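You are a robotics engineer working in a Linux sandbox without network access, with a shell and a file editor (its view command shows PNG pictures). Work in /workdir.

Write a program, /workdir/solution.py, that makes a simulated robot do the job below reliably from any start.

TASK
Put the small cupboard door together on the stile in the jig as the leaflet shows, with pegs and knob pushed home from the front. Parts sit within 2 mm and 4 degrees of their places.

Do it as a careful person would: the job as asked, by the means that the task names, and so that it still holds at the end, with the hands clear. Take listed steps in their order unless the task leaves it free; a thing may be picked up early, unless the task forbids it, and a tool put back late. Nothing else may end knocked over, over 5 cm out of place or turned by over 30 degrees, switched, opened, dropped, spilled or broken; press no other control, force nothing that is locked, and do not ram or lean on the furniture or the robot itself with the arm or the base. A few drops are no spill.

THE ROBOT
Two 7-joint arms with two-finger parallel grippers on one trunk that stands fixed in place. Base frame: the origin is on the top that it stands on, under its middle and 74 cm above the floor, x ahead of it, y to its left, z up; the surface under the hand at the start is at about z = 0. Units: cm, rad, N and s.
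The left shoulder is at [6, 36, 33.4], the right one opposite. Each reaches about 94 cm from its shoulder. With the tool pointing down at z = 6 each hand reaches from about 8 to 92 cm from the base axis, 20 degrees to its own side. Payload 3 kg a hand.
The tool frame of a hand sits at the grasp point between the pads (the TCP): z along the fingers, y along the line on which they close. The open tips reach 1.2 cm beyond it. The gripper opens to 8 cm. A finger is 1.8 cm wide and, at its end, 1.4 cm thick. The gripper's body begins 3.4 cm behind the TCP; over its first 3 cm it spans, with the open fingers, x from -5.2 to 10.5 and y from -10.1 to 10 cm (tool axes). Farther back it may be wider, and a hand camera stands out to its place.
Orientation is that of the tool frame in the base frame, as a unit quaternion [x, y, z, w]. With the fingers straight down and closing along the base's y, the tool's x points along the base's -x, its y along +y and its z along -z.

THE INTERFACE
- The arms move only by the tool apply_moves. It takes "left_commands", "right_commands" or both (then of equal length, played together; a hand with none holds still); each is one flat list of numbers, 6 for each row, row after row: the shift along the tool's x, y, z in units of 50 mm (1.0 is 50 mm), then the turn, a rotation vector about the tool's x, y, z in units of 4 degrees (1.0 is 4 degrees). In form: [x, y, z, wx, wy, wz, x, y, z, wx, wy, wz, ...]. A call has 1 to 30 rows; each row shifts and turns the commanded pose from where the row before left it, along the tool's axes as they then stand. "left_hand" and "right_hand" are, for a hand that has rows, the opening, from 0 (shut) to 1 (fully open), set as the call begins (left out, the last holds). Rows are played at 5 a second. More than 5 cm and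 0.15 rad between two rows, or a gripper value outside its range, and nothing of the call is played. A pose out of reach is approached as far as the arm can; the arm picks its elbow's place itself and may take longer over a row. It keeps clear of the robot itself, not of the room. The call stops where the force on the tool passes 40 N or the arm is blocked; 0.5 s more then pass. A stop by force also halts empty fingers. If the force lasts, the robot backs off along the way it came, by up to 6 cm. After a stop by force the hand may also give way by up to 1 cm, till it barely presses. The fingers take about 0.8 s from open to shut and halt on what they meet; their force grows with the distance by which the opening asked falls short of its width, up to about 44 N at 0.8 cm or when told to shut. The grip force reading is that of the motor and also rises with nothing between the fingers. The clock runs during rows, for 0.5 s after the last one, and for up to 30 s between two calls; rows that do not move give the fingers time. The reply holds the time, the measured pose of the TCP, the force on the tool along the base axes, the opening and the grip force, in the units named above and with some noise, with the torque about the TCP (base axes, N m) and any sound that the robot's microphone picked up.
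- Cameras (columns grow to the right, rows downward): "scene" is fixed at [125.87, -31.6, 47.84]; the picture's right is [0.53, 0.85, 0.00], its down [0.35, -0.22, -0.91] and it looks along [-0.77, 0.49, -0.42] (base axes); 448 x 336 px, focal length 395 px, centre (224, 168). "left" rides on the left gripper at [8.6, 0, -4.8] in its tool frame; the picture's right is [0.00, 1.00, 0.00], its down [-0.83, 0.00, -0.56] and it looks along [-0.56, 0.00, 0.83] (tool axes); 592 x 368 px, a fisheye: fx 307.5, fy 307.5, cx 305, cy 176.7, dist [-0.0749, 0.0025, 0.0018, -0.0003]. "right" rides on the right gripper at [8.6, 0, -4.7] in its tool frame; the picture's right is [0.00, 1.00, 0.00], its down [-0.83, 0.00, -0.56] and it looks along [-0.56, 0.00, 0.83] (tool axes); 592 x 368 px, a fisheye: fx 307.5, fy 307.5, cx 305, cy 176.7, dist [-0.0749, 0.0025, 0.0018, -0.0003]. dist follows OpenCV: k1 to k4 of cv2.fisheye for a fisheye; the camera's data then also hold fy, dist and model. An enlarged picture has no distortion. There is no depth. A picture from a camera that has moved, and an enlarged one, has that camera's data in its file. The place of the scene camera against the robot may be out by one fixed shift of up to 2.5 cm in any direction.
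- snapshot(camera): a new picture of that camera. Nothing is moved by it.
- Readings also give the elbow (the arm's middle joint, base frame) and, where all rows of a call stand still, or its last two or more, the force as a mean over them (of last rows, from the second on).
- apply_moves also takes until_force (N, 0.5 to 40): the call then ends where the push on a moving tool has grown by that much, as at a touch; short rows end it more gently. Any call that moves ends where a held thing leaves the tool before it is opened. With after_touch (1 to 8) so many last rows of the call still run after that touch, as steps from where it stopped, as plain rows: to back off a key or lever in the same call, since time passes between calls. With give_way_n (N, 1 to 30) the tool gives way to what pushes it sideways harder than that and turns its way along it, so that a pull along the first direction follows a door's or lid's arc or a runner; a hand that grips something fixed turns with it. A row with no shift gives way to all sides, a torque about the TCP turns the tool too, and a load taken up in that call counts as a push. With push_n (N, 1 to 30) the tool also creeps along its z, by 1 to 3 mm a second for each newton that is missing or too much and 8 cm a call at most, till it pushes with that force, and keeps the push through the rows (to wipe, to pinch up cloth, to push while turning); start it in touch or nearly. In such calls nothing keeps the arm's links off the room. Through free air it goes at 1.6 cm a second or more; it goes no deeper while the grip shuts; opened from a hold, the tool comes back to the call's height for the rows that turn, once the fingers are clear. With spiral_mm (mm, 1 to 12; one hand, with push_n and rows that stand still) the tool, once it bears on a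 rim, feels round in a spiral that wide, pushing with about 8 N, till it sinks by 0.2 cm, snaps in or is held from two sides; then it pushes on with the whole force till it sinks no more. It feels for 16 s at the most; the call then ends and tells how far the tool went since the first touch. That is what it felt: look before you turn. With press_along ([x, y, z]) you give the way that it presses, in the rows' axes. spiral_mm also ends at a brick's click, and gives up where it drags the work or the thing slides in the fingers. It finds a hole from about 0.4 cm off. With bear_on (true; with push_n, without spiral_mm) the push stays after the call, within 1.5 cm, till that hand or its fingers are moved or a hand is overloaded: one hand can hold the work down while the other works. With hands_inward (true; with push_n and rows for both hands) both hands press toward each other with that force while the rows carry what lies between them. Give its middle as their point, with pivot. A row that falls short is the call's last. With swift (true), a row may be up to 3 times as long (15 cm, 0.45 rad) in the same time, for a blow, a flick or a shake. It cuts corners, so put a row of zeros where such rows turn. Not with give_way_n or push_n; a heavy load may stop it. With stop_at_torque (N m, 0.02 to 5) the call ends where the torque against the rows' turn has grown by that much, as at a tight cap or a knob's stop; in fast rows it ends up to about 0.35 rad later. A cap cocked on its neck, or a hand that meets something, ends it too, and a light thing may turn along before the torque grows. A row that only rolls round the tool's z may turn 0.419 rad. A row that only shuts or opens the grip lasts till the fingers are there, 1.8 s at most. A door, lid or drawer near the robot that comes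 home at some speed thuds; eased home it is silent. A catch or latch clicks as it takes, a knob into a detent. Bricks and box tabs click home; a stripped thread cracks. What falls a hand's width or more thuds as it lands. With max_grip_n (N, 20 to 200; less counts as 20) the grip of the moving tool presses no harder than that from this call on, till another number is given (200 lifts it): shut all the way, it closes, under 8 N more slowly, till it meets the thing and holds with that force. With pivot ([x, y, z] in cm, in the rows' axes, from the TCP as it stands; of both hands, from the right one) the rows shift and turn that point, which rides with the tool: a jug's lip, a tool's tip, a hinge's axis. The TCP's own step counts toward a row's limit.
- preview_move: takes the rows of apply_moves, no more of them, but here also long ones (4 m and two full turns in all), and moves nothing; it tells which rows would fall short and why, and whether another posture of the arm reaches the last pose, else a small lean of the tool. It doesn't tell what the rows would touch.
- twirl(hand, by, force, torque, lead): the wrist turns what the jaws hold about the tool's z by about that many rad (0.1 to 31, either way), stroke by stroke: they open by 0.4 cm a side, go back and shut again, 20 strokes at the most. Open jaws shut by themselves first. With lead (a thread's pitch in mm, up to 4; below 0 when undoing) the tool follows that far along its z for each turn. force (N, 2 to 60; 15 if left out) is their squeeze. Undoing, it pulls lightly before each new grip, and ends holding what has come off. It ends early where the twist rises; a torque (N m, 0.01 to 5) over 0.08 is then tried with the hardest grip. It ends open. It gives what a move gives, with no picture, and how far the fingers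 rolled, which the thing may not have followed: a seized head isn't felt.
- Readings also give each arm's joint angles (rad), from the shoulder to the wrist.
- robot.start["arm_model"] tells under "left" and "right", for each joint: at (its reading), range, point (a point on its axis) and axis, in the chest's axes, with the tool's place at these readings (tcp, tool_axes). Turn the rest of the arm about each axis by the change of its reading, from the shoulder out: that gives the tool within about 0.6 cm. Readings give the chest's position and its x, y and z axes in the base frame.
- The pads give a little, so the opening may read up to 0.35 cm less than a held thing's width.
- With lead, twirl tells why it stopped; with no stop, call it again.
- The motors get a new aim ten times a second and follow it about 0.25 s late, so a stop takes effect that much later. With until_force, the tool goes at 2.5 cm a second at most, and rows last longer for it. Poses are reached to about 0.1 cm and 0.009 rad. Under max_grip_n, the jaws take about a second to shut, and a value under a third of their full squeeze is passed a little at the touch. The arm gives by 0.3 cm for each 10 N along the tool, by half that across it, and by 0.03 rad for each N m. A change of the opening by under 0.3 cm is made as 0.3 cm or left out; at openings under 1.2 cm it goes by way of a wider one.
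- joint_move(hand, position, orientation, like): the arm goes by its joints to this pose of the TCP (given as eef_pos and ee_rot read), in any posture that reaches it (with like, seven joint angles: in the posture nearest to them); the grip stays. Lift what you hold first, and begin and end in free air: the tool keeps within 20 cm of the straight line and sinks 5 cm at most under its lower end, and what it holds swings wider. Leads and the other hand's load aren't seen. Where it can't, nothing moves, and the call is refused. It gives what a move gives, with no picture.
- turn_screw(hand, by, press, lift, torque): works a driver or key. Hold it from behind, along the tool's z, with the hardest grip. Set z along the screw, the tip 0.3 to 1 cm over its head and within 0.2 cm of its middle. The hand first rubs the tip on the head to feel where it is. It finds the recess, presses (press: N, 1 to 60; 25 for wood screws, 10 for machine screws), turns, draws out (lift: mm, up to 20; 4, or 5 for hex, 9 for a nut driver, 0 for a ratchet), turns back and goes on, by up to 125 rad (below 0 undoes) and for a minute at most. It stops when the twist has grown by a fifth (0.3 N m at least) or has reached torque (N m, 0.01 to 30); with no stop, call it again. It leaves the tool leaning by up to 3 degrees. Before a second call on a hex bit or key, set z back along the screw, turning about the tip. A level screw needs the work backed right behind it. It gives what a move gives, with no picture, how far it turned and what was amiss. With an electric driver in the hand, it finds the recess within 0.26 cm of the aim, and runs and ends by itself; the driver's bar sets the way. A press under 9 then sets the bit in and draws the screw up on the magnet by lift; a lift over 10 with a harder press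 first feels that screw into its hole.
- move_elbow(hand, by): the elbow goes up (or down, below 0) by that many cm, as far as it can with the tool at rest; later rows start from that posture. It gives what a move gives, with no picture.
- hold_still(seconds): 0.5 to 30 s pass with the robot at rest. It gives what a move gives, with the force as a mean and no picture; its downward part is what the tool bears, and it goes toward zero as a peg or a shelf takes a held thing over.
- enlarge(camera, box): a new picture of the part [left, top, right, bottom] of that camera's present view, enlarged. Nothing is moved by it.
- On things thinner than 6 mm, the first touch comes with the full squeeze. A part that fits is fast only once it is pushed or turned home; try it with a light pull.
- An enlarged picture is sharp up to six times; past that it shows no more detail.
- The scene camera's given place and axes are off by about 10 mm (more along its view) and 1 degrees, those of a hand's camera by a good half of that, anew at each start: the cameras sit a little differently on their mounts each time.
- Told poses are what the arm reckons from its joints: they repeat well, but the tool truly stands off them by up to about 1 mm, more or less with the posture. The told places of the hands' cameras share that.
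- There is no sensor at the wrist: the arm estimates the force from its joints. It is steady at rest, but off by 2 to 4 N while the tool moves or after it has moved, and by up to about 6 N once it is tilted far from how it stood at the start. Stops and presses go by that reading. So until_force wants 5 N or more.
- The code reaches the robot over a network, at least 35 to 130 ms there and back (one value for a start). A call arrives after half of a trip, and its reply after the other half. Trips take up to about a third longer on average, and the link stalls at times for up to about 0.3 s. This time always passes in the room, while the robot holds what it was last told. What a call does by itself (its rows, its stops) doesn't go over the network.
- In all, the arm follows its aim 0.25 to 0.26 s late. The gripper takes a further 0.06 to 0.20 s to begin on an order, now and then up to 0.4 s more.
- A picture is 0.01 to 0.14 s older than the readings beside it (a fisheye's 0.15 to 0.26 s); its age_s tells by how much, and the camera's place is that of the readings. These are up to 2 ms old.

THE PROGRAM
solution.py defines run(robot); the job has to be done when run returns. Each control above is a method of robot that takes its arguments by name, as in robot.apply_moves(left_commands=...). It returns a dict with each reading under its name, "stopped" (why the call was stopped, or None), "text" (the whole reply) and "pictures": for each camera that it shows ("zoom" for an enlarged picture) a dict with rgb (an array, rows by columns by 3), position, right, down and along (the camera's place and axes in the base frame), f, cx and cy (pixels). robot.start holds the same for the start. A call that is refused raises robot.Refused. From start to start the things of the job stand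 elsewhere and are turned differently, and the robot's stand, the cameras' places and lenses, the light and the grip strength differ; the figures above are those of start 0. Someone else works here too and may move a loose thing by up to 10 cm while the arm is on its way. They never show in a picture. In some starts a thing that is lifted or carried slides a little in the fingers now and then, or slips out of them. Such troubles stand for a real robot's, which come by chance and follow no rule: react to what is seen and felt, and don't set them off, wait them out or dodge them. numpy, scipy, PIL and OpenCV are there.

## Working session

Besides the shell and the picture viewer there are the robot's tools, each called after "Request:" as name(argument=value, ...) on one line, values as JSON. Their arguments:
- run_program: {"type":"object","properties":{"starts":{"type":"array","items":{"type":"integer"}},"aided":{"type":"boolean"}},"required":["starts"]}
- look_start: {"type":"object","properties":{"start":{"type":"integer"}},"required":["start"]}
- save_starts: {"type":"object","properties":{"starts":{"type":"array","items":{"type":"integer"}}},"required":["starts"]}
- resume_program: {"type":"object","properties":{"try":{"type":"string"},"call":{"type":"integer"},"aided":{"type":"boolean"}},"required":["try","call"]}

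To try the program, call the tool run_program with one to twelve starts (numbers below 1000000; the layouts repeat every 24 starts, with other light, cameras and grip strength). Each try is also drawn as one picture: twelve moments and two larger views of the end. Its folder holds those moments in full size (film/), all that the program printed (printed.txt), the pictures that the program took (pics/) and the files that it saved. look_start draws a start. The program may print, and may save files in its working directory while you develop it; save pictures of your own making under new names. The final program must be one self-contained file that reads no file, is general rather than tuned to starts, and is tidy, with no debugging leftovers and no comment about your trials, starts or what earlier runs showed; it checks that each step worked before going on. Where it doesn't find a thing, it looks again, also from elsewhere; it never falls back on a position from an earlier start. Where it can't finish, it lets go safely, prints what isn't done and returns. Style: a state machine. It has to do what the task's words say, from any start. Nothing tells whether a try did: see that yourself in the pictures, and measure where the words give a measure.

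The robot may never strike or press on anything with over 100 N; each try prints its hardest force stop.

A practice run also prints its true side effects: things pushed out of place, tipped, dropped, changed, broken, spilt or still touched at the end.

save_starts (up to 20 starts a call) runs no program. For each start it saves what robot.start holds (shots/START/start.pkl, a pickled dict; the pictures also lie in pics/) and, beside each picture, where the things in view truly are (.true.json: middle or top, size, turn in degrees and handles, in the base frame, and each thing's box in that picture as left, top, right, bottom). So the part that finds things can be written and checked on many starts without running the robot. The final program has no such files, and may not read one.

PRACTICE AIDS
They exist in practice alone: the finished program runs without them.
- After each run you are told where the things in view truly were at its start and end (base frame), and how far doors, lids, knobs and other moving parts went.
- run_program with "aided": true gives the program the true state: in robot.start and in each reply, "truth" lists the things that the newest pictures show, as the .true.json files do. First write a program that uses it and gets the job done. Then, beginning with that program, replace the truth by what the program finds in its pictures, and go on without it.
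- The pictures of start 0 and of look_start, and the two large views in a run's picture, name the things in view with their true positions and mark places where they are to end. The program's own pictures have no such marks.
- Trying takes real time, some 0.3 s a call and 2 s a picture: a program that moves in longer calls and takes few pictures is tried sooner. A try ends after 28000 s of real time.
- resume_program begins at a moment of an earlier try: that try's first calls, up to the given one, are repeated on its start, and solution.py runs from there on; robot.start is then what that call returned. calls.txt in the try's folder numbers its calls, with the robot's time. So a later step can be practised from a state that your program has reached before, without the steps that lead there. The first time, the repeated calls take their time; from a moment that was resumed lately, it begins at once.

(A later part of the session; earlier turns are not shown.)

```bash
cd /workdir; cat src/d_vision.py src/e_robot.py
```

```text
# ----------------------------------------------------------------------------
# Pictures and the fitting of shapes to their edges
# ----------------------------------------------------------------------------
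class Lens:
    """How a camera truly sits against its told pose, how far that may be, and the board's warmth in it."""

    def __init__(self, slack):
        self.fix, self.slack, self.blue = np.eye(4), np.array(slack), -0.24


class View:
    """One picture as that of a pinhole camera."""

    def __init__(self, picture, lens, robot_boxes=None):
        rgb = np.asarray(picture["rgb"])
        self.f, self.centre = float(picture["f"]), np.array([picture["cx"], picture["cy"]]) - 0.5
        self.valid = np.ones(rgb.shape[:2], bool)
        if picture.get("model") == "fisheye":
            old = np.array([[self.f, 0, self.centre[0]], [0, picture["fy"], self.centre[1]], [0, 0, 1]])
            self.f, self.centre = 0.8 * self.f, np.array([400.0, 260.0])
            new = np.array([[self.f, 0, self.centre[0]], [0, self.f, self.centre[1]], [0, 0, 1]])
            maps = cv2.fisheye.initUndistortRectifyMap(old, np.array(picture["dist"], float), np.eye(3),
                                                       new, (800, 520), cv2.CV_32FC1)
            self.valid = cv2.remap(np.ones(rgb.shape[:2], np.float32), *maps, cv2.INTER_LINEAR) > 0.99
            rgb = cv2.remap(rgb, *maps, cv2.INTER_LINEAR)
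        self.rgb, self.lens = rgb, lens
        self.robot_boxes = Boxes() if robot_boxes is None else robot_boxes
        axes = np.column_stack([picture["right"], picture["down"], picture["along"]])
        self.told = pose(Rotation.from_matrix(axes).as_matrix(), picture["position"])
        self.sway = np.eye(4)
        soft = cv2.GaussianBlur(rgb.astype(np.float32), (0, 0), 0.7)
        logs = np.log(soft + 12)
        self.warmth = logs[..., 0] - logs[..., 2]
        self.redness = logs[..., 0] - logs[..., 1]
        self.light = soft.mean(axis=2)
        self.layers = np.dstack([np.sqrt(self.light + 8) / 7, self.warmth, self.redness])

    @property
    def pose(self):
        return self.told @ self.lens.fix @ self.sway

    @property
    def eye(self):
        return self.pose[:3, 3]

    def project(self, points):
        """Pixels of the points, and which of them are in the picture."""
        p = carry(inv(self.pose), points)
        pixels = self.centre + self.f * p[..., :2] / np.maximum(p[..., 2:], 0.5)
        rows, columns = self.valid.shape
        inside = ((p[..., 2] > 0.5) & (pixels[..., 0] > 1) & (pixels[..., 1] > 1)
                  & (pixels[..., 0] < columns - 2) & (pixels[..., 1] < rows - 2))
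        return pixels, inside & self.pick(self.valid, pixels)

    @staticmethod
    def pick(image, pixels):
        column = np.clip(pixels[..., 0] + 0.5, 0, image.shape[1] - 1).astype(int)
        row = np.clip(pixels[..., 1] + 0.5, 0, image.shape[0] - 1).astype(int)
        return image[row, column]

    def covered(self, boxes):
        """The pixels that the boxes cover."""
        mask = np.zeros(self.valid.shape, np.uint8)
        for m, half in zip(inv(self.pose) @ boxes.poses, boxes.halves):
            p = carry(m, CORNERS * half)
            ahead, behind = p[p[:, 2] > 1], p[p[:, 2] <= 1]
            if len(ahead):
                cuts = [a + (b - a) * (a[2] - 1) / (a[2] - b[2]) for a in ahead for b in behind]
                p = np.vstack([ahead] + cuts)
                pixels = np.clip(self.centre + self.f * p[:, :2] / p[:, 2:], -3e4, 3e4)
                cv2.fillConvexPoly(mask, cv2.convexHull(pixels.round().astype(np.int32)), 1)
        return mask > 0

    def blue(self, board, around):
        """The warmth of the board's blue in this picture."""
        points = carry(board.pose, grid(np.arange(-33, 34, 1.5), np.arange(-15, 16, 1.5), [DECK + 0.05]))
        pixels, seen = self.project(points)
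        seen[seen] = ~(boxes_of(around) + self.robot_boxes).hide(self.eye, points[seen])
        if seen.sum() > 30:
            self.lens.blue = float(np.percentile(self.pick(self.warmth, pixels[seen]), 45))
        return self.lens.blue

    def outline(self, body, screens, count=400, by_colour=False):
        """Points on the body's visible edges (in its frame) and the edges' normals in the picture.

        by_colour takes only the outline against the ground, with the normals toward the warmer side.
        """
        edges = body.shape.edges
        sight = unit(carry(inv(body.pose), self.eye) - edges[:, :2].mean(axis=1))
        one, two = (sight * edges[:, 2]).sum(axis=1), (sight * edges[:, 3]).sum(axis=1)
        thin = np.minimum(np.abs(one), np.abs(two)) < 0.06
        rim = one * two < 0
        keep = np.where(body.shape.smooth, rim, (np.maximum(one, two) > 0.06) & (rim | ~thin))
        if by_colour:
            keep &= edges[:, 4].any(axis=1) & (rim | (one == two))
        edges = edges[keep]
        ends = carry(inv(self.pose) @ body.pose, edges[:, :2])
        lengths = norm(edges[:, 1] - edges[:, 0], axis=1)
        seen = norm(np.cross(ends[:, 1] - ends[:, 0], unit(ends.mean(axis=1))), axis=1)
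        marks = np.concatenate([[0], np.cumsum(seen)])
        if marks[-1] < 1e-6:
            return np.zeros((0, 3)), np.zeros((0, 2))
        step = max(marks[-1] / (4 * count), 3 * norm(ends, axis=2).min() / self.f)
        places = np.arange(step / 2, marks[-1], step)
        which = np.searchsorted(marks, places) - 1
        share = (places - marks[which]) / seen[which]
        way = edges[which, 1] - edges[which, 0]
        points = edges[which, 0] + share[:, None] * way
        world = carry(body.pose, points)
        pixels, good = self.project(world)
        ahead, _ = self.project(carry(body.pose, points + 0.02 * way / lengths[which, None]))
        good[good] = ~(screens.grown(-0.03) + self.robot_boxes).hide(self.eye, world[good])
        chosen = np.nonzero(good)[0]
        if len(chosen) > count:
            chosen = chosen[np.linspace(0, len(chosen) - 1, count).astype(int)]
        normals = unit(ahead - pixels)[:, ::-1] * [1, -1]
        if by_colour:
            aside, _ = self.project(carry(body.pose, points + 0.02 * edges[which, 4]))
            normals *= np.sign(((aside - pixels) * normals).sum(axis=1))[:, None]
        return points[chosen], normals[chosen]

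    def edges_near(self, pixels, normals, reach, by_colour=False):
        """Offsets and strengths of the clearest edges that cross each normal."""
        stride = max(1.0, reach / 14)
        offsets = np.arange(-math.ceil(reach / stride) - 2, math.ceil(reach / stride) + 3) * stride
        layers = self.layers if stride < 1.5 else cv2.GaussianBlur(self.layers, (0, 0), 0.5 * stride)
        tangents = normals[:, ::-1] * [-1, 1]
        strips = []
        for aside in (-2 * stride, 0, 2 * stride):
            grid = (pixels + aside * tangents)[:, None] + offsets[:, None] * normals[:, None]
            strip = cv2.remap(layers, grid.astype(np.float32), None, cv2.INTER_LINEAR,
                              borderMode=cv2.BORDER_REPLICATE)
            strips.append(strip[:, 2:] - strip[:, :-2])
        if by_colour:
            slope = 0.6 * np.min([strip[..., 1] for strip in strips], axis=0)
        else:
            slope = norm(sum(strips), axis=2) / 3 - 0.5 * norm(strips[0] - strips[2], axis=2)
        before, here, after = slope[:, :-2], slope[:, 1:-1], slope[:, 2:]
        peaks = np.where((here >= before) & (here > after), here, 0)
        best = np.argsort(-peaks, axis=1)[:, :4]
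        before, here, after, strength = (np.take_along_axis(a, best, 1) for a in (before, here, after, peaks))
        fine = 0.5 * (after - before) / np.maximum(2 * here - before - after, 1e-6)
        return offsets[2:-2][best] + stride * np.clip(fine, -0.5, 0.5), strength


FAINT = 0.035


def fit(views, slack, around=(), rough=(), reach=(0.3, 0.15, 0.08), lenses=(), sway=None, count=300):
    """Move the bodies, and the cameras if named, till their edges meet those in the views.

    slack maps each body to how far it may go: six numbers in its own frame, a pair of a frame
    and such numbers, or None for one that only goes along with its base. rough and reach list
    how far, in cm, each round looks: first for steps in colour, then for any edge.
    Returns for each body the share of its visible edge points that lie on an edge, and their number.
    """
    bodies = list(slack)
    free = [b for b in bodies if slack[b] is not None]
    things = free + list(lenses) + (list(views) if sway is not None else [])
    fields = ["place" if t in free else "fix" if t in lenses else "sway" for t in things]
    column = {thing: 6 * k for k, thing in enumerate(things)}
    state, origin, pivot, widths = np.zeros(6 * len(things)), {}, {}, []
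    for thing, field in zip(things, fields):
        given = slack[thing] if field == "place" else thing.slack if field == "fix" else sway
        pivot[thing] = inv(thing.pose) @ given[0] if len(given) == 2 else np.eye(4)
        origin[thing] = thing.place if field == "place" else np.eye(4)
        widths.append(np.maximum(given[1] if len(given) == 2 else given, 1e-5))
        if field != "place":
            state[column[thing]:column[thing] + 6] = untwist(getattr(thing, field))
    stiffness = 1 / np.concatenate(widths + [np.zeros(0)]) ** 2

    tally = {}
    for span, by_colour in [(r, True) for r in rough] + [(r, False) for r in reach]:
        screens = boxes_of(bodies + [b for b in around if b not in slack])
        groups = []
        for view, body in itertools.product(views, bodies):
            points, normals = view.outline(body, screens, count, by_colour)
            if len(points) >= 4:
                world = carry(body.pose, points)
                pixels, _ = view.project(world)
                width = max(3.0, span * view.f / np.median(norm(world - view.eye, axis=1)))
                offsets, strength = view.edges_near(pixels, normals, width, by_colour)
                aims = (pixels * normals).sum(axis=1)[:, None] + offsets
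                groups.append((view, body, points, normals, aims, strength, width))
        for share in (0.7, 0.5, 0.3, 0.2) if things else (0.2,):
            square, pull = np.diag(stiffness), -stiffness * state
            tally = {body: np.zeros(2) for body in bodies}
            for view, body, points, normals, aims, strength, width in groups:
                p = carry(inv(view.pose) @ body.pose, points)
                pixels = view.centre + view.f * p[:, :2] / p[:, 2:]
                misses = aims - (pixels * normals).sum(axis=1)[:, None]
                scale = max(0.9, share * width)
                belief = np.clip(strength / 0.12, 0, 1) * (strength > FAINT) / (1 + (misses / scale) ** 2) ** 2
                miss = np.take_along_axis(misses, belief.argmax(axis=1)[:, None], 1)[:, 0]
                weight = belief.max(axis=1) / max(1.0, 0.5 * scale) ** 2 * min(1.0, 120 / len(points))
                near = max(1.3, 0.03 * view.f / np.median(p[:, 2]))
                tally[body] += ((np.abs(misses) < near) & (strength > FAINT)).any(axis=1).sum(), len(points)
                grad = np.column_stack([normals, -(normals * p[:, :2]).sum(axis=1) / p[:, 2]]) * view.f / p[:, 2:]
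                blocks = [(column[c], -np.hstack([grad, np.cross(p, grad)])) for c in (view.lens, view) if c in column]
                for mover in body.lineage():
                    if mover in column:
                        into = inv(mover.pose @ pivot[mover]) @ view.pose
                        turned = grad @ into[:3, :3].T
                        blocks.append((column[mover], np.hstack([turned, np.cross(carry(into, p), turned)])))
                for i, a in blocks:
                    pull[i:i + 6] += a.T @ (weight * miss)
                    for j, b in blocks:
                        square[i:i + 6, j:j + 6] += a.T @ (weight[:, None] * b)
            state += np.linalg.solve(square, pull)
            for thing, field in zip(things, fields):
                step = twist(state[column[thing]:column[thing] + 6])
                setattr(thing, field, origin[thing] @ pivot[thing] @ step @ inv(pivot[thing]))
    return {body: (float(hits / max(total, 1)), int(total)) for body, (hits, total) in tally.items()}


# ----------------------------------------------------------------------------
# The arms: clearance, paths, moves and pictures
# ----------------------------------------------------------------------------
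class Trouble(Exception):
    """A step did not work."""


class Arm(Body):
    """One arm. As a body it is its tool frame, on which a held part rides."""

    def __init__(self, name, model, chest):
        super().__init__(name, None, np.eye(4))
        self.name, self.chain = name, Chain(model, chest)
        self.lens = Lens([0.6, 0.6, 1.0, 0.012, 0.012, 0.012])
        self.q, self.gap, self.force, self.load = self.chain.at, 8.0, np.zeros(3), None
        shoulder, _, upper, elbow, wrist, _, flange = self.chain.points
        bend, side, back = self.chain.axes[3], self.chain.axes[5], -self.chain.tool[:3, 2]
        fore = self.chain.axes[4] * np.sign(self.chain.axes[4] @ (wrist - elbow))
        balls = [(1, shoulder + s * (upper - shoulder), 6.3) for s in (0.45, 0.7, 0.95)]
        balls += [(2, elbow + s * bend, 5.8) for s in (-6, 0, 6)]
        balls += [(4, wrist - s * fore + t * side, r) for s, t, r in
                  ((35, 0, 5.8), (29, 0, 5.8), (23, 0, 5.6), (18, 5, 4.6), (12, 8, 4), (6, 9, 4), (0, 8, 5.2))]
        balls += [(5, wrist + s * side, 5.2) for s in (-1, 3)]
        balls += [(5, flange + s * back, 4.8) for s in (7.5, 11, 14.5)]
        self.ball_links, self.ball_points, self.ball_radii = (np.array(c) for c in zip(*balls))
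        self.column = Boxes.span(both(8, shoulder[0]), both(8, shoulder[1]), (0, shoulder[2] + 6))
        self.column += Boxes.span((shoulder[0] - 16, shoulder[0] + 9), both(10, shoulder[1]), (0, 14))

    def balls(self, links):
        m = links[:, self.ball_links]
        return np.einsum("nkab,kb->nka", m[..., :3, :3], self.ball_points) + m[..., :3, 3]

    def limbs(self, q=None, swell=0.9):
        """Boxes round the links."""
        links = self.chain.links(self.q if q is None else q)
        poses = links[0, self.ball_links].copy()
        poses[:, :3, 3] = self.balls(links)[0]
        return Boxes(poses, swell * self.ball_radii[:, None] * np.ones(3))

    @property
    def boxes(self):
        return (HAND + fingers(self.gap)).at(self.pose) + self.limbs()


class Rig:
    """The robot, and the bodies that it has to keep clear of."""

    def __init__(self, robot):
        self.robot, self.rng = robot, np.random.default_rng(1)
        start = robot.start
        chest = pose(np.array(start["chest axes"]).T, start["chest position"])
        self.arms = self.left, self.right = [Arm(n, start["arm_model"][n], chest) for n in ("left", "right")]
        self.scene_lens = Lens([1.5, 1.5, 2.5, 0.02, 0.02, 0.02])
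        self.scene = start["pictures"]["scene"]
        self.room = (Boxes.span((-40, 140), both(120), (-20, 0)) + Boxes.span((-20, 8), both(8), (0, 110))
                     + self.left.column + self.right.column)
        self.bodies = []
        self.read(start)

    def other(self, arm):
        return self.right if arm is self.left else self.left

    def read(self, reply):
        for arm in self.arms:
            if arm.name + "_eef_pos" in reply:
                arm.pose = pose(Rotation.from_quat(reply[arm.name + "_ee_rot"]).as_matrix(),
                                reply[arm.name + "_eef_pos"])
                arm.q = np.array(reply[arm.name + "_joint angles"])
                arm.gap = reply[arm.name + "_finger_gap"]
                arm.force = np.array(reply[arm.name + "_wrist_force"])
        return reply

    # -- clearance -----------------------------------------------------------
    def obstacles(self, arm, ignore=(), alone=False):
        bodies = [b for b in self.bodies if b not in ignore and arm not in b.lineage()]
        return self.room + boxes_of(bodies) + (Boxes() if alone else self.other(arm).boxes.grown(1.0))

    def shell(self, arm, gap=None):
        """The hand with what it holds, in the tool frame."""
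        boxes = HAND + fingers(arm.gap if gap is None else gap)
        return boxes + arm.load.shape.boxes.at(arm.load.place) if arm.load else boxes

    def clearance(self, arm, q, shell, obstacles):
        """How far hand and links stay from the obstacles in each posture; links count as 1.5 cm thicker."""
        links = arm.chain.links(q)
        tools, balls = links[:, 6] @ arm.chain.tool, arm.balls(links)
        gaps = obstacles.distances(balls[:, 2:].reshape(-1, 3)).min(axis=0).reshape(len(links), -1)
        gaps = (gaps - arm.ball_radii[2:]).min(axis=1) - 1.5
        own = np.einsum("nba,nkb->nka", tools[:, :3, :3], balls[:, :11] - tools[:, None, :3, 3])
        own = (shell + HAND).distances(own.reshape(-1, 3)).min(axis=0).reshape(len(links), -1) - arm.ball_radii[:11]
        return np.minimum(np.minimum(gaps, own.min(axis=1) - 0.5), shell.gaps(tools, obstacles))

    def postures(self, arm, goals, tries=8):
        """Postures for each goal, (goals, tries, 7), and how awkward each is (inf where it falls short)."""
        goals = np.reshape(goals, (-1, 4, 4))
        chain = arm.chain
        seeds = np.tile(chain.at, (len(goals), tries, 1))
        way = goals[:, :3, 3] - 15 * goals[:, :3, 2] - chain.points[0]
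        seeds[..., 0] = chain.axes[0, 2] * np.arctan2(way[:, 1], way[:, 0])[:, None]
        seeds[..., 1:6] = 0.5, 0, 1.8, 0, 1.2
        seeds[..., 6] = np.resize([0.8, -2.4, -0.8], tries)
        seeds[:, 4:, :6] += self.rng.normal(size=seeds[:, 4:, :6].shape) * [0.3, 0.2, 0.4, 0.2, 1.0, 0.4]
        seeds[:, 3] = arm.q
        q, ok = chain.solve(np.repeat(goals, tries, axis=0), seeds, 36, 0.08)
        cost = (4 * np.maximum(0.45 - chain.room(q), 0) + 0.8 * np.abs(q[:, 2]) + 0.2 * np.abs(q[:, 4])
                + 3 * np.maximum(0.85 - q[:, 3], 0) + 2 * np.maximum(0.35 - q[:, 5], 0))
        ok &= (chain.room(q) > 0.12) & (q[:, 3] > 0.6)
        return q.reshape(len(goals), tries, 7), np.where(ok, cost, np.inf).reshape(len(goals), tries)

    def reachable(self, arm, goals, shell, obstacles, margin, tries=8):
        """For each goal the best posture that is clear, and its awkwardness."""
        q, cost = self.postures(arm, goals, tries)
        ok = np.isfinite(cost)
        if ok.any():
            cost[ok] = np.where(self.clearance(arm, q[ok], shell, obstacles) > margin, cost[ok], np.inf)
        best = (cost + 0.1 * norm(q - arm.q, axis=2)).argmin(axis=1)
        rows = np.arange(len(q))
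        return q[rows, best], cost[rows, best]

    # -- moves ---------------------------------------------------------------
    def leg_is_clear(self, arm, a, b, shell, obstacles, margins):
        share = np.linspace(0, 1, 4 + int(np.abs(b - a) @ [30, 30, 20, 20, 10, 10, 5]))
        q = a + share[:, None] * (b - a)
        path = arm.chain.forward(q)[:, :3, 3]
        way = unit(path[-1] - path[0])
        along = np.clip((path - path[0]) @ way, 0, norm(path[-1] - path[0]))
        if (norm(path - path[0] - along[:, None] * way, axis=1).max() > 17
                or path[:, 2].min() < min(path[0, 2], path[-1, 2]) - 4):
            return False
        need = np.minimum(2.0, np.minimum(margins[0] + 0.15 * norm(path - path[0], axis=1),
                                          margins[1] + 0.15 * norm(path - path[-1], axis=1)))
        return all((self.clearance(arm, q[part], shell, obstacles) > need[part]).all()
                   for part in (slice(2, None, 5), slice(None)))

    def route(self, arm, goal, barred):
        """Postures that lead to the goal posture in clear joint moves."""
        shell, obstacles = self.shell(arm), self.obstacles(arm)
        nodes = np.array([arm.q, goal])
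        for count in (0, 20, 60):
            if count:
                ends = arm.chain.forward(nodes[:2])
                shares = np.concatenate([[0, 0, 1, 1, 0.5, 0.5], self.rng.uniform(0, 1, count)])
                seeds = arm.q + shares[:, None] * (goal - arm.q)
                aims = arm.chain.forward(seeds)
                aims[:, :3, 3] = ends[0, :3, 3] + shares[:, None] * (ends[1, :3, 3] - ends[0, :3, 3])
                aims[:6, 2, 3] += 6, 16, 6, 16, 8, 20
                aims[6:, :3, 3] += self.rng.normal(size=(count, 3)) * [7, 7, 0]
                aims[6:, 2, 3] = self.rng.uniform(22, 48, count)
                extra = arm.chain.solve(aims, seeds, 12)[0]
                extra = extra[(self.clearance(arm, extra, shell, obstacles) > 1.5) & (arm.chain.room(extra) > 0.1)]
                nodes = np.vstack([nodes, extra])
            margins = np.minimum(2.0, self.clearance(arm, nodes, shell, obstacles) - 0.25)
            costs = norm(nodes[:, None] - nodes[None], axis=2) + 1.0
            for a, b in barred:
                costs[np.ix_(norm(nodes - a, axis=1) < 0.1, norm(nodes - b, axis=1) < 0.1)] = np.inf
            clear = set()
            for _ in range(60):
                _, before = dijkstra(costs, indices=0, return_predecessors=True)
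                if before[1] < 0:
                    break
                path = [1]
                while path[0]:
                    path.insert(0, before[path[0]])
                for a, b in zip(path, path[1:]):
                    if (a, b) not in clear and not self.leg_is_clear(arm, nodes[a], nodes[b], shell, obstacles,
                                                                     margins[[a, b]]):
                        costs[a, b] = np.inf
                        break
                    clear.add((a, b))
                else:
                    return nodes[path[1:]]
        raise Trouble(f"no clear way for the {arm.name} arm")

    def travel(self, arm, goal):
        """Go through free air to the goal posture."""
        barred = []
        for _ in range(5):
            for q in self.route(arm, goal, barred):
                aim = arm.chain.forward(q)[0]
                try:
                    reply = self.read(self.robot.joint_move(
                        hand=arm.name, position=aim[:3, 3].tolist(), like=q.tolist(),
                        orientation=Rotation.from_matrix(aim[:3, :3]).as_quat().tolist()))
                except self.robot.Refused:
                    barred.append((arm.q, q))
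                    break
                if reply["stopped"] or apart(arm.pose, aim)[0] > 1:
                    raise Trouble(f"the {arm.name} arm was stopped on its way: {reply['stopped']}")
            else:
                return
        raise Trouble(f"the {arm.name} arm refuses every way")

    def go(self, arm, goal, margin=0.5):
        q, cost = self.reachable(arm, goal, self.shell(arm), self.obstacles(arm), margin, 24)
        if not np.isfinite(cost[0]):
            raise Trouble(f"out of the {arm.name} arm's reach")
        self.travel(arm, q[0])

    def play(self, arm, rows, **options):
        """Play rows of shifts (cm) and turns (rad); the reply is that of the last call made."""
        rows = np.reshape(rows, (-1, 6)) / ([5.0] * 3 + [4 * DEG] * 3)
        for first in range(0, len(rows), 30):
            options[arm.name + "_commands"] = rows[first:first + 30].ravel().tolist()
            reply = self.read(self.robot.apply_moves(**options))
            if reply["stopped"]:
                break
        return reply

    @staticmethod
    def rows(start, goal, step):
        far, angle = apart(start, goal)
        count = max(1, math.ceil(far / step), math.ceil(angle / min(0.1, 0.08 * step)))
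        marks = [between(start, goal, k / count) for k in range(count + 1)]
        return [untwist(inv(a) @ b) for a, b in zip(marks, marks[1:])]

    def glide(self, arm, goal, step=1.5, **options):
        """Move the tool on a straight line, by so many cm a row. Tells whether nothing stopped it."""
        return not self.play(arm, self.rows(arm.pose, goal, step), **options)["stopped"]

    def settle(self, arm, goal, step=1.5, within=0.025):
        """Glide through free air, then take up what is left of the error."""
        for _ in range(4):
            if not self.glide(arm, goal, step):
                raise Trouble(f"the {arm.name} hand met something")
            far, angle = apart(arm.pose, goal)
            if far < within and angle < within / 6:
                break
        if far > 0.4 or angle > 0.04:
            raise Trouble(f"the {arm.name} hand falls short")

    def jaws(self, arm, gap, **options):
        self.play(arm, np.zeros((1, 6)), **{arm.name + "_hand": float(np.clip(gap / 8, 0, 1))}, **options)

    # -- pictures ------------------------------------------------------------
    def view_of(self, picture, arm):
        own = Boxes() if arm is None else (HAND.only([0]) + fingers(arm.gap)).at(arm.pose)
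        others = boxes_of([a for a in self.arms if a is not arm])
        return View(picture, arm.lens if arm else self.scene_lens, own.grown(0.12) + others)

    def picture(self, arm, points):
        """An enlarged picture of the points by the arm's camera, or by the scene camera for None."""
        name = arm.name if arm else "scene"
        data = self.robot.start["pictures"][name]
        camera = arm.pose @ CAMERA_MOUNT @ arm.lens.fix if arm else View(data, self.scene_lens).pose
        p = carry(inv(camera), points)
        corners = np.clip(p[:, :2] / np.maximum(p[:, 2:], 0.5), -0.95, 0.95)
        corners = grid(*np.transpose([corners.min(axis=0), corners.max(axis=0)]))
        if arm:
            angle = np.arctan(norm(corners, axis=1))[:, None]
            corners = unit(corners) * angle * (1 + data["dist"][0] * angle ** 2)
        size = np.array(data["rgb"].shape[1::-1])
        pixels = corners * data["f"] + [data["cx"], data["cy"]]
        low, high = np.clip(pixels.min(axis=0), 0, size), np.clip(pixels.max(axis=0), 0, size)
        half = np.clip((high - low) / 2, size / 12, 190)
        middle = np.clip((low + high) / 2, np.minimum(half, size / 2), np.maximum(size - half, size / 2))
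        box = np.concatenate([np.maximum(middle - half, 0), np.minimum(middle + half, size)])
        return self.view_of(self.robot.enlarge(camera=name, box=box.round().astype(int).tolist())["pictures"]["zoom"], arm)

    def viewpoint(self, arm, target, eyes, penalties=None, unlike=()):
        """A clear posture from which the arm's camera, at one of the eyes, looks at the target.

        Cameras that are turned as in the views named by unlike count as worse.
        """
        goals, costs = [], []
        for k, eye in enumerate(eyes):
            aim = frame(target - eye, np.cross(target - eye, [0.6, 0.8, 0.01]), eye)
            for roll in np.arange(10) * math.pi / 5:
                camera = aim @ turn(Z, roll) @ turn(X, -0.08)
                goals.append(camera @ inv(CAMERA_MOUNT))
                costs.append((0 if penalties is None else penalties[k])
                             + sum(max(0, camera[:3, 1] @ v.told[:3, 1]) ** 2 for v in unlike))
        goals, costs = np.array(goals), np.array(costs, float)
        shell, obstacles = self.shell(arm), self.obstacles(arm)
        keep = (goals[:, 2, 2] < 0.2) & (shell.gaps(goals, obstacles) > 2)
        if not keep.any():
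            return None, np.inf
        q, cost = self.reachable(arm, goals[keep], shell, obstacles, 1.5, 5)
        cost += costs[keep] + 0.3 * norm(q - arm.q, axis=1)
        return q[cost.argmin()], cost.min()

    def park(self, arm):
        """Draw the arm back, high on its own side."""
        goal = frame(-Z, Y, arm.chain.points[0] * [1, 1.35, 0] + [33, 0, 46])
        if apart(arm.pose, goal)[0] > 3:
            self.go(arm, goal)
```

```bash
cd /workdir; cat src/f_find.py src/g_grips.py
```

```text
# ----------------------------------------------------------------------------
# Finding things
# ----------------------------------------------------------------------------
def on_table(places):
    """Poses from rows of x, y and turn."""
    places = np.atleast_2d(places)
    m = np.tile(np.eye(4), (len(places), 1, 1))
    m[:, 0, 0] = m[:, 1, 1] = np.cos(places[:, 2])
    m[:, 1, 0], m[:, 0, 1] = np.sin(places[:, 2]), -np.sin(places[:, 2])
    m[:, :2, 3] = places[:, :2]
    return m


def likeness(views, images, poses, points, pattern):
    """How well the images, read at the points of each pose, follow the pattern (-1 to 1)."""
    score = np.zeros(len(poses))
    for first in range(0, len(poses), 2000):
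        part = poses[first:first + 2000]
        world = points @ part[:, :3, :3].transpose(0, 2, 1) + part[:, None, :3, 3]
        total, weight = 0, 0.35 * len(points)
        for view, image in zip(views, images):
            pixels, seen = view.project(world)
            values = view.pick(image, pixels)
            count = np.maximum(seen.sum(axis=1), 1)
            a = (values - ((values * seen).sum(axis=1) / count)[:, None]) * seen
            b = (pattern - ((pattern * seen).sum(axis=1) / count)[:, None]) * seen
            total += count * (a * b).sum(axis=1) / np.sqrt(
                ((a * a).sum(axis=1) + 0.002 * count) * ((b * b).sum(axis=1) + 0.05 * count))
            weight += count
        score[first:first + 2000] = total / weight
    return score


def climb(score, places, spread, rng, rounds=7, width=20):
    """The best place near the most promising ones, and its score."""
    values = score(places)
    for k in range(rounds):
        best = np.argsort(-values)[:max(3, width - 4 * k)]
        trials = np.repeat(places[best], 30, axis=0)
        trials += rng.normal(size=trials.shape) * spread * 0.7 ** k
        places, values = np.vstack([places[best], trials]), np.concatenate([values[best], score(trials)])
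    return places[values.argmax()], values.max()


def find_board(views, rng, near=None):
    """The board's pose from its colours: blue within its rim, wood in the jig, cherry in the racks."""
    blue = np.vstack([grid(np.arange(-33, 34, 6), (-15, -5, 0, 10, 15), [DECK]),
                      grid((-33, 33), np.arange(-12, 13, 4), [DECK])])
    table = np.vstack([grid(np.arange(-33, 34, 4), (-19.5, 19.5), [DECK]),
                       grid((-37.5, 37.5), np.arange(-16, 17, 3), [DECK])])
    wood = np.vstack([grid(np.arange(-11, 12, 2), [5], [7.2]), grid(np.arange(-11, 12, 3), [-11], [3.4])])
    cherry = grid((23, 25, 27), (4, 11.5), (6, 9))
    points = np.vstack([blue, table, wood, cherry])
    pattern = np.repeat([-1.0, 0.2, 1.0, 2.0], [len(blue), len(table), len(wood), len(cherry)])
    images = [cv2.GaussianBlur(np.clip(v.warmth, -0.45, 0.3), (0, 0), v.f / 200) for v in views]
    if near is None:
        places = grid(np.arange(20, 85, 3.5), np.arange(-45, 46, 3.5), np.arange(0, 360, 7.5) * DEG)
    else:
        places = grid(np.arange(-12, 13, 2), np.arange(-12, 13, 2), np.arange(-12, 13, 3) * DEG)
        places += near[0, 3], near[1, 3], math.atan2(near[1, 0], near[0, 0])
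    place, score = climb(lambda p: likeness(views, images, on_table(p), points, pattern),
                         places, np.array([1.5, 1.5, 0.05]), rng)
    return on_table(place)[0], score


def find_leaflet(views, board, rng):
    """The leaflet behind the board: a white sheet against all that is round it."""
    rings = [np.vstack([grid(np.arange(-20, 21, 2), (-out, 29.7 + out), [0]),
                        grid((-21 - out, 21 + out), np.arange(1, 29, 2), [0])]) for out in (-1.2, -0.4, 0.4, 1.2)]
    points = carry(LEAFLET_SLOPE, np.vstack(rings))
    pattern = np.repeat([1.0, -1.0], len(points) // 2)
    images = [cv2.GaussianBlur(np.log(v.light + 12) + np.minimum(v.warmth, 0.08), (0, 0), v.f / 200) for v in views]
    places = grid(np.arange(-24, 25, 2), np.arange(14, 42, 1.5), np.arange(-30, 31, 4) * DEG)
    place, score = climb(lambda p: likeness(views, images, board.pose @ on_table(p), points, pattern),
                         places, np.array([1.0, 1.0, 0.03]), rng)
    return board.pose @ on_table(place)[0], score


class Hull:
    """Where in space all pictures show wood that belongs to no known body.

    The floor is as warm as wood, so only wood seen against the board, the table round it or,
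    for less, the leaflet counts as proof.
    """

    def __init__(self, views, board, known):
        self.views, self.board, self.maps = views, board, []
        self.solids = boxes_of(known) + Boxes.span(both(99), both(99), (-9, 0)).at(board.pose)
        raised = boxes_of([b for b in known if b.kind != "leaflet"])
        raised = raised.only(raised.halves[:, 0] < 30).grown(0.05)
        ground = Boxes.span((-56, 48), (-21, 36), (-0.1, 0)).at(board.pose)
        for view in views:
            shown = view.valid & ~view.covered(raised + view.robot_boxes)
            paper = view.covered(boxes_of([b for b in known if b.kind == "leaflet"]))
            pale = view.blue(board, known) + 0.26
            if (paper & shown).sum() > 2000:
                pale = np.where(paper, np.clip(np.percentile(view.warmth[paper & shown], 35), pale, pale + 0.08), pale)
            wood = np.clip((view.warmth - pale) / 0.1, 0, 1)
            doubt = np.log(0.2 + 0.8 * cv2.dilate(wood, np.ones((2, 2))))
            proof = np.where(paper, 0.3, view.covered(ground))
            self.maps.append((np.dstack([doubt, proof, np.ones_like(proof)]) * shown[..., None]).astype(np.float32))

    def at(self, points, enough=2):
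        """How sure the pictures are of wood at each point (0 to 1), if so many proofs are enough."""
        total = 0
        for view, image in zip(self.views, self.maps):
            pixels, seen = view.project(points)
            total = total + seen[..., None] * view.pick(image, pixels)
        return np.exp(total[..., 0]) * np.minimum(total[..., 1] / enough, 1) * np.clip((total[..., 2] - 1) / 2, 0, 1)

    def filling(self, poses, inner, outer=None):
        """How well a shape with these inner and outer points fills the hull at each pose."""
        spots = inner @ poses[:, :3, :3].transpose(0, 2, 1) + poses[:, None, :3, 3]
        if outer is None:
            return self.at(spots).mean(axis=1)
        flat = spots.reshape(-1, 3)
        near = self.solids.only(self.solids.distances(flat[::97]).min(axis=1) < 2)
        free = (near.distances(flat).min(axis=0, initial=1) > -0.05).reshape(spots.shape[:2])
        return (self.at(spots) * free).mean(axis=1) - 0.6 * self.filling(poses, outer)

    def lumps(self, near, within, step):
        """The connected parts of the hull within so far from a point, as lists of points, the surest first."""
        middle = carry(inv(self.board.pose), near)
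        cells = [np.arange(max(m - within, low), min(m + within, high), step)
                 for m, low, high in zip(middle, (-52, -22), (46, 36))]
        points = carry(self.board.pose, np.stack(np.meshgrid(*cells, np.arange(0.5, 16, step)), axis=-1))
        inside = self.at(points) > 0.4
        inside[inside] = self.solids.distances(points[inside]).min(axis=0) > 0.25
        labels, count = ndimage.label(inside, np.ones((3, 3, 3)))
        return sorted((points[labels == k + 1] for k in range(count)),
                      key=lambda lump: -np.sort(self.at(lump, len(self.views)))[-50:].sum())

    def guesses(self, shape, lump, rng):
        """The likeliest poses of the shape in a lump."""
        inner, outer = shape.probes(0.2, 60), shape.probes(-0.6, 40)
        seeds = rng.permutation(lump)[:200]
        poses = np.tile(TURNS, (len(seeds), 1, 1))
        poses[:, :3, 3] = np.repeat(seeds, len(TURNS), axis=0)
        poses = poses[np.argsort(-self.filling(poses, 0.8 * inner[:3]))[:5000]]
        poses = poses[np.argsort(-self.filling(poses, inner[:20]))[:800]]
        scores, found = self.filling(poses, inner, outer), []
        for _ in range(4):
            start = poses[scores.argmax()]
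            scores[(norm(poses[:, :3, 3] - start[:3, 3], axis=1) < 0.3 * norm(inner[0]))
                   & (np.abs(np.einsum("nab,ab->nb", poses[:, :3, :3], start[:3, :3])).min(axis=1) > 0.8)] = -1
            best, score = climb(lambda p: self.filling(start @ twist(p), inner, outer), np.zeros((1, 6)),
                                np.array([0.4, 0.4, 0.4, 0.1, 0.1, 0.1]), rng, 6, 4)
            if score > 0.35:
                found.append(start @ twist(best))
        return found


TURNS = np.array([turn(Z, a) @ m for a in np.arange(0, 360, 12) * DEG for m in (np.eye(4), turn(X, 90 * DEG), turn(Y, 90 * DEG))]
                 + [pose(m) for m in Rotation.random(200, 1).as_matrix()])


def levelled(m):
    """The pose tipped so that its most upright axis is plumb."""
    axis = m[:3, np.abs(m[2, :3]).argmax()]
    tip = Rotation.align_vectors([np.sign(axis[2]) * Z], [axis])[0].as_matrix()
    return pose(tip @ m[:3, :3], m[:3, 3])


def find_parts(kind, shape, wanted, views, board, known, rng, near=None, within=60):
    """Up to so many bodies of a shape, lying anyhow, that the known bodies do not account for."""
    extent = np.ptp(shape.edges[:, 0], axis=0)
    step = min(1.0, 0.2 * extent.max())
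    found, hopeless = [], []
    while len(found) < wanted:
        hull = Hull(views, board, known + found)
        lumps = [lump for lump in hull.lumps(board.middle if near is None else near, within, step)
                 if len(lump) * step ** 3 > 0.12 * extent.prod() and not any(np.array_equal(lump, h) for h in hopeless)]
        for lump in lumps[:4]:
            trials = []
            for m in hull.guesses(shape, lump, rng):
                for start in (m, levelled(m), levelled(m) @ turn(np.eye(3)[extent.argmax()], 90 * DEG)):
                    body = Body(kind, shape, start)
                    share, count = fit(views, {body: [0.6, 0.6, 0.6, 0.15, 0.15, 0.15]}, known + found,
                                       reach=(0.7, 0.35, 0.15), count=60)[body]
                    trials.append((share * min(1, count / 120), body))
                if max(t[0] for t in trials) > 0.72:
                    break
            share, body = max(trials, key=lambda t: t[0], default=(0, None))
            print('     lump',len(lump),carry(inv(board.pose),lump.mean(0)).round(0),np.round([t[0] for t in trials],2))#DBG
            if share > 0.58:
                found.append(body)
                break
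            hopeless.append(lump)
        else:
            break
    return found


# ----------------------------------------------------------------------------
# Ways to hold each kind of part, and the choice among them
# ----------------------------------------------------------------------------
class Grips:
    """Tool poses in a part's frame that close on one width, each with a cost and a skew.

    A skew turns the hand about the part as it takes it; the part comes square as the fingers shut.
    Grips that are not sure only serve to lay a part down elsewhere.
    """

    def __init__(self, shape, width, rows, sure=True):
        held = np.array([row[0] @ flip for row in rows for flip in (np.eye(4), turn(Z, math.pi))])
        costs = np.repeat([row[1] for row in rows], 2)
        taken = np.repeat([row[2] if len(row) > 2 else np.eye(4) for row in rows], 2, axis=0) @ held
        keep = (HAND.gaps(held, shape.boxes) > 0.25) & (HAND.gaps(taken, shape.boxes) > 0.25)
        self.width, self.sure = width, sure
        self.held, self.taken, self.costs = held[keep], taken[keep], costs[keep]


def pinch(closing, angle, at):
    """The tool at a point, closing along one axis and turned about it from pointing down."""
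    return shift(*at) @ turn(closing, angle) @ frame(-Z, closing, (0, 0, 0))


def rail_grips():
    wide, flat, skewed, tenon = [], [], [], []
    for angle in np.arange(0, 360, 15) * DEG:
        side = np.sign(round(math.sin(angle), 3))
        for z, back in itertools.product((-3.8, -2, 0, 2, 3.8), (0, 0.45, 0.7) if side else (0,)):
            cost = 0.5 * back + 0.03 * z * z
            wide.append((pinch(X, angle, (0, -side * back, z)), cost))
            flat.append((pinch(Y, angle, (side * 1.4 * back, 0, z)), cost))
        if abs(math.sin(angle)) > 0.8:
            lean = 0.3 * abs(math.cos(angle))
            for roll in np.array([-30, -20, -10, 0, 10, 20, 30]) * DEG:
                skew, back = turn(Z, roll), 0.45 + lean + 1.5 * abs(roll)
                skewed += [(pinch(X, angle, (0, -side * back, z)), 0.03 * z * z + 4 * abs(roll), skew)
                           for z in (-3.8, -2, 0, 2, 3.8)]
                tenon += [(pinch(X, angle, (0, -side * (0.45 + lean + 0.6 * abs(roll)), z)), 1.5 + 4 * abs(roll), skew)
                          for z in (-6.2, 6.2)]
    return [Grips(RAIL, 3.2, wide), Grips(RAIL, 2.0, flat),
            Grips(RAIL, 3.2, skewed, sure=False), Grips(RAIL, 2.0, tenon, sure=False)]


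def panel_grips():
    return [Grips(PANEL, 1.3, [(turn(Y, half) @ pinch(Y, angle, (0, 0, 3.3)), abs(angle))
                               for half in (0, math.pi) for angle in np.array([-15, 0, 15]) * DEG])]


def stile_grips():
    return [Grips(KNOB_STILE, 2.0, [(pinch(Y, math.pi + angle, (x, 0, -0.4)), abs(angle) + 0.2 * abs(x))
                                    for x in (-3, 0, 3) for angle in np.array([-30, -15, 0, 15, 30]) * DEG])]


def pin_grips(shape, width, middle):
    """The fingers' foremost corner stays just behind the shoulder, level with the axis."""
    costed = []
    for roll, tilt in itertools.product(np.arange(0, 360, 15) * DEG, np.array([30, 35, 40, 50, 60]) * DEG):
        ahead, under = 0.9 * math.cos(tilt) + 1.2 * math.sin(tilt), 1.2 * math.cos(tilt) - 0.9 * math.sin(tilt)
        costed.append((turn(Y, roll) @ pinch(X, tilt, (0, middle - ahead, under - 0.15)), 0.0))
    return [Grips(shape, width, costed)]


class Part(Body):
    """A loose part of the door."""

    KINDS = {"rail": (RAIL, rail_grips()), "panel": (PANEL, panel_grips()), "stile": (KNOB_STILE, stile_grips()),
             "peg": (PEG, pin_grips(PEG, 1.3, 0.0)), "knob": (KNOB, pin_grips(KNOB, 2.2, -0.5))}

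    def __init__(self, kind, place, base=None):
        shape, self.grips = self.KINDS[kind]
        super().__init__(kind, shape, place, base)
        self.fitted = False
        self.grooves = np.zeros(2)     # evidence of a groove on a rail's -x and +x side


BACK = 7.0     # how far behind a grip the hand starts and ends
LIFT = 6.0     # how far a part is lifted, and how far before its place it arrives
Hold = collections.namedtuple("Hold", "cost width gap taken held")
Plan = collections.namedtuple("Plan", "cost arm hold target q_pick q_place")


def room_along(shell, tools, obstacles, *paths):
    """The least clearance of the shell at the poses and on straight paths from them."""
    room = shell.gaps(tools, obstacles)
    for path, share in itertools.product(paths, (0.2, 0.5, 1.0)):
        live = room > -0.4
        poses = tools[live].copy()
        poses[:, :3, 3] += share * np.broadcast_to(path, (len(tools), 3))[live]
        room[live] = np.minimum(room[live], shell.gaps(poses, obstacles))
    return room


def postures_along(rig, arm, tools, paths, obstacles):
    """For each tool pose, the posture at the end of its first path and how awkward it is (inf if out of reach)."""
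    q, cost = rig.reachable(arm, tools, Boxes(), obstacles, 0.0, 6)
    cost += 0.05 * norm(q - arm.q, axis=1)
    for path in paths[::-1]:
        goals = tools.copy()
        goals[:, :3, 3] += path
        outer, ok = arm.chain.solve(goals, q, 12)
        ok &= (arm.chain.room(outer) > 0.12) & (outer[:, 3] > 0.55)
        cost[~(ok & (rig.clearance(arm, outer, Boxes(), obstacles) > 0))] = np.inf
    return outer, cost


def holds_for(part, obstacles, sure):
    """The ways to take the part where it lies."""
    holds = []
    if room_along(part.shape.boxes, moved(part.pose, 0.5 * Z)[None], obstacles, LIFT * Z)[0] < -0.3:
        return holds
    for grips in part.grips:
        left = np.full(len(grips.costs), grips.sure or not sure)
        for spare, extra in ((2.2, 0), (1.4, 0.3), (0.8, 0.8)):
            gap = min(8.0, grips.width + spare)
            picks = part.pose @ grips.taken[left]
            room = room_along(HAND.grown(0.25) + fingers(gap), picks, obstacles, -BACK * picks[:, :3, 2], LIFT * Z)
            room[fingers(gap).gaps(grips.taken[left], part.shape.boxes) < 0.15] = 0
            for k, free in zip(np.nonzero(left)[0], room):
                if free > 0.12:
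                    cost = grips.costs[k] + extra + 1.5 * max(0.4 - free, 0)
                    holds.append(Hold(cost, grips.width, gap, grips.taken[k], grips.held[k]))
                    left[k] = False
    return holds


def choose(rig, part, targets, way, liking=None, sure=True):
    """The best plan that takes the part to one of the target poses, arriving along the way; or None.

    liking gives a further cost from the tool poses and the targets.
    """
    obstacles = rig.room + boxes_of([b for b in rig.bodies if b is not part])
    holds = holds_for(part, obstacles, sure)
    if not holds:
        return None
    h, t = grid(range(len(holds)), range(len(targets))).astype(int).T
    targets = np.asarray(targets)
    picks = (part.pose @ np.array([hold.taken for hold in holds]))[h]
    places = targets[t] @ np.array([hold.held for hold in holds])[h]
    widths, costs = np.array([(hold.width, hold.cost) for hold in holds])[h].T
    costs += liking(places, targets[t]) if liking else 0
    for width in set(widths):
        live = (widths == width) & (places[:, 2, 2] < 0.3) & np.isfinite(costs)
        room = room_along(HAND.grown(0.25) + fingers(width + 0.9), places[live], obstacles,
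                          -BACK * places[live, :3, 2], -LIFT * way)
        costs[live] += np.where(room > 0.05, 1.5 * np.maximum(0.4 - room, 0), np.inf)
    order = [k for k in np.argsort(costs) if np.isfinite(costs[k]) and places[k, 2, 2] < 0.3]
    best = None
    for first in range(0, min(len(order), 600), 50):
        batch = order[first:first + 50]
        if best and costs[batch[0]] + 0.8 > best.cost:
            break
        for arm in rig.arms:
            q_pick, one = postures_along(rig, arm, picks[batch], [-BACK * picks[batch, :3, 2], LIFT * Z], obstacles)
            q_place, two = postures_along(rig, arm, places[batch], [-LIFT * way, -BACK * places[batch, :3, 2]], obstacles)
            total = costs[batch] + one + two + 0.1 * norm(q_pick - q_place, axis=1)
            k = total.argmin()
            if total[k] < (best.cost if best else np.inf):
                best = Plan(total[k], arm, holds[h[batch[k]]], targets[t[batch[k]]], q_pick[k], q_place[k])
    return best


def free_spots(rig, board, rail):
    """Poses of a rail lying flat on the board with room for a leaning hand, the roomiest and nearest first."""
    obstacles = rig.room + boxes_of([b for b in rig.bodies if b is not rail])
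    obstacles = obstacles.only(obstacles.poses[:, 2, 3] + obstacles.halves[:, 2] > DECK + 0.5)
    places = grid(np.arange(-33, 22, 1.5), np.arange(-14, 15, 2), np.arange(0, 180, 15) * DEG)
    spots = board.pose @ on_table(places) @ shift(z=DECK + 1) @ turn(X, 90 * DEG)
    spots = spots[RAIL.boxes.gaps(spots, obstacles) > 1.2]
    ends = np.stack([carry(inv(board.pose), (spots @ shift(z=z))[:, :3, 3]) for z in (-3, 3)])
    spots = spots[(np.abs(ends[..., :2]) < [34, 15.5]).all(axis=(0, 2))]
    room = np.zeros(len(spots))
    for grip in (pinch(X, -60 * DEG, (0, 0.7, 0)), pinch(X, -120 * DEG, (0, 0.7, 0)) @ turn(Z, math.pi)):
        room += np.clip((HAND + fingers(5.4)).gaps(spots @ grip, obstacles), -0.2, 1.0)
    order = np.argsort(0.02 * norm(spots[:, :3, 3] - rail.middle, axis=1) - room)
    chosen = []
    for spot in spots[order[room[order] > 0.3]]:
        if len(chosen) < 8 and all(norm(spot[:3, 3] - c[:3, 3]) > 5 or abs(spot[:3, 2] @ c[:3, 2]) < 0.8 for c in chosen):
            chosen.append(spot)
    return chosen
```

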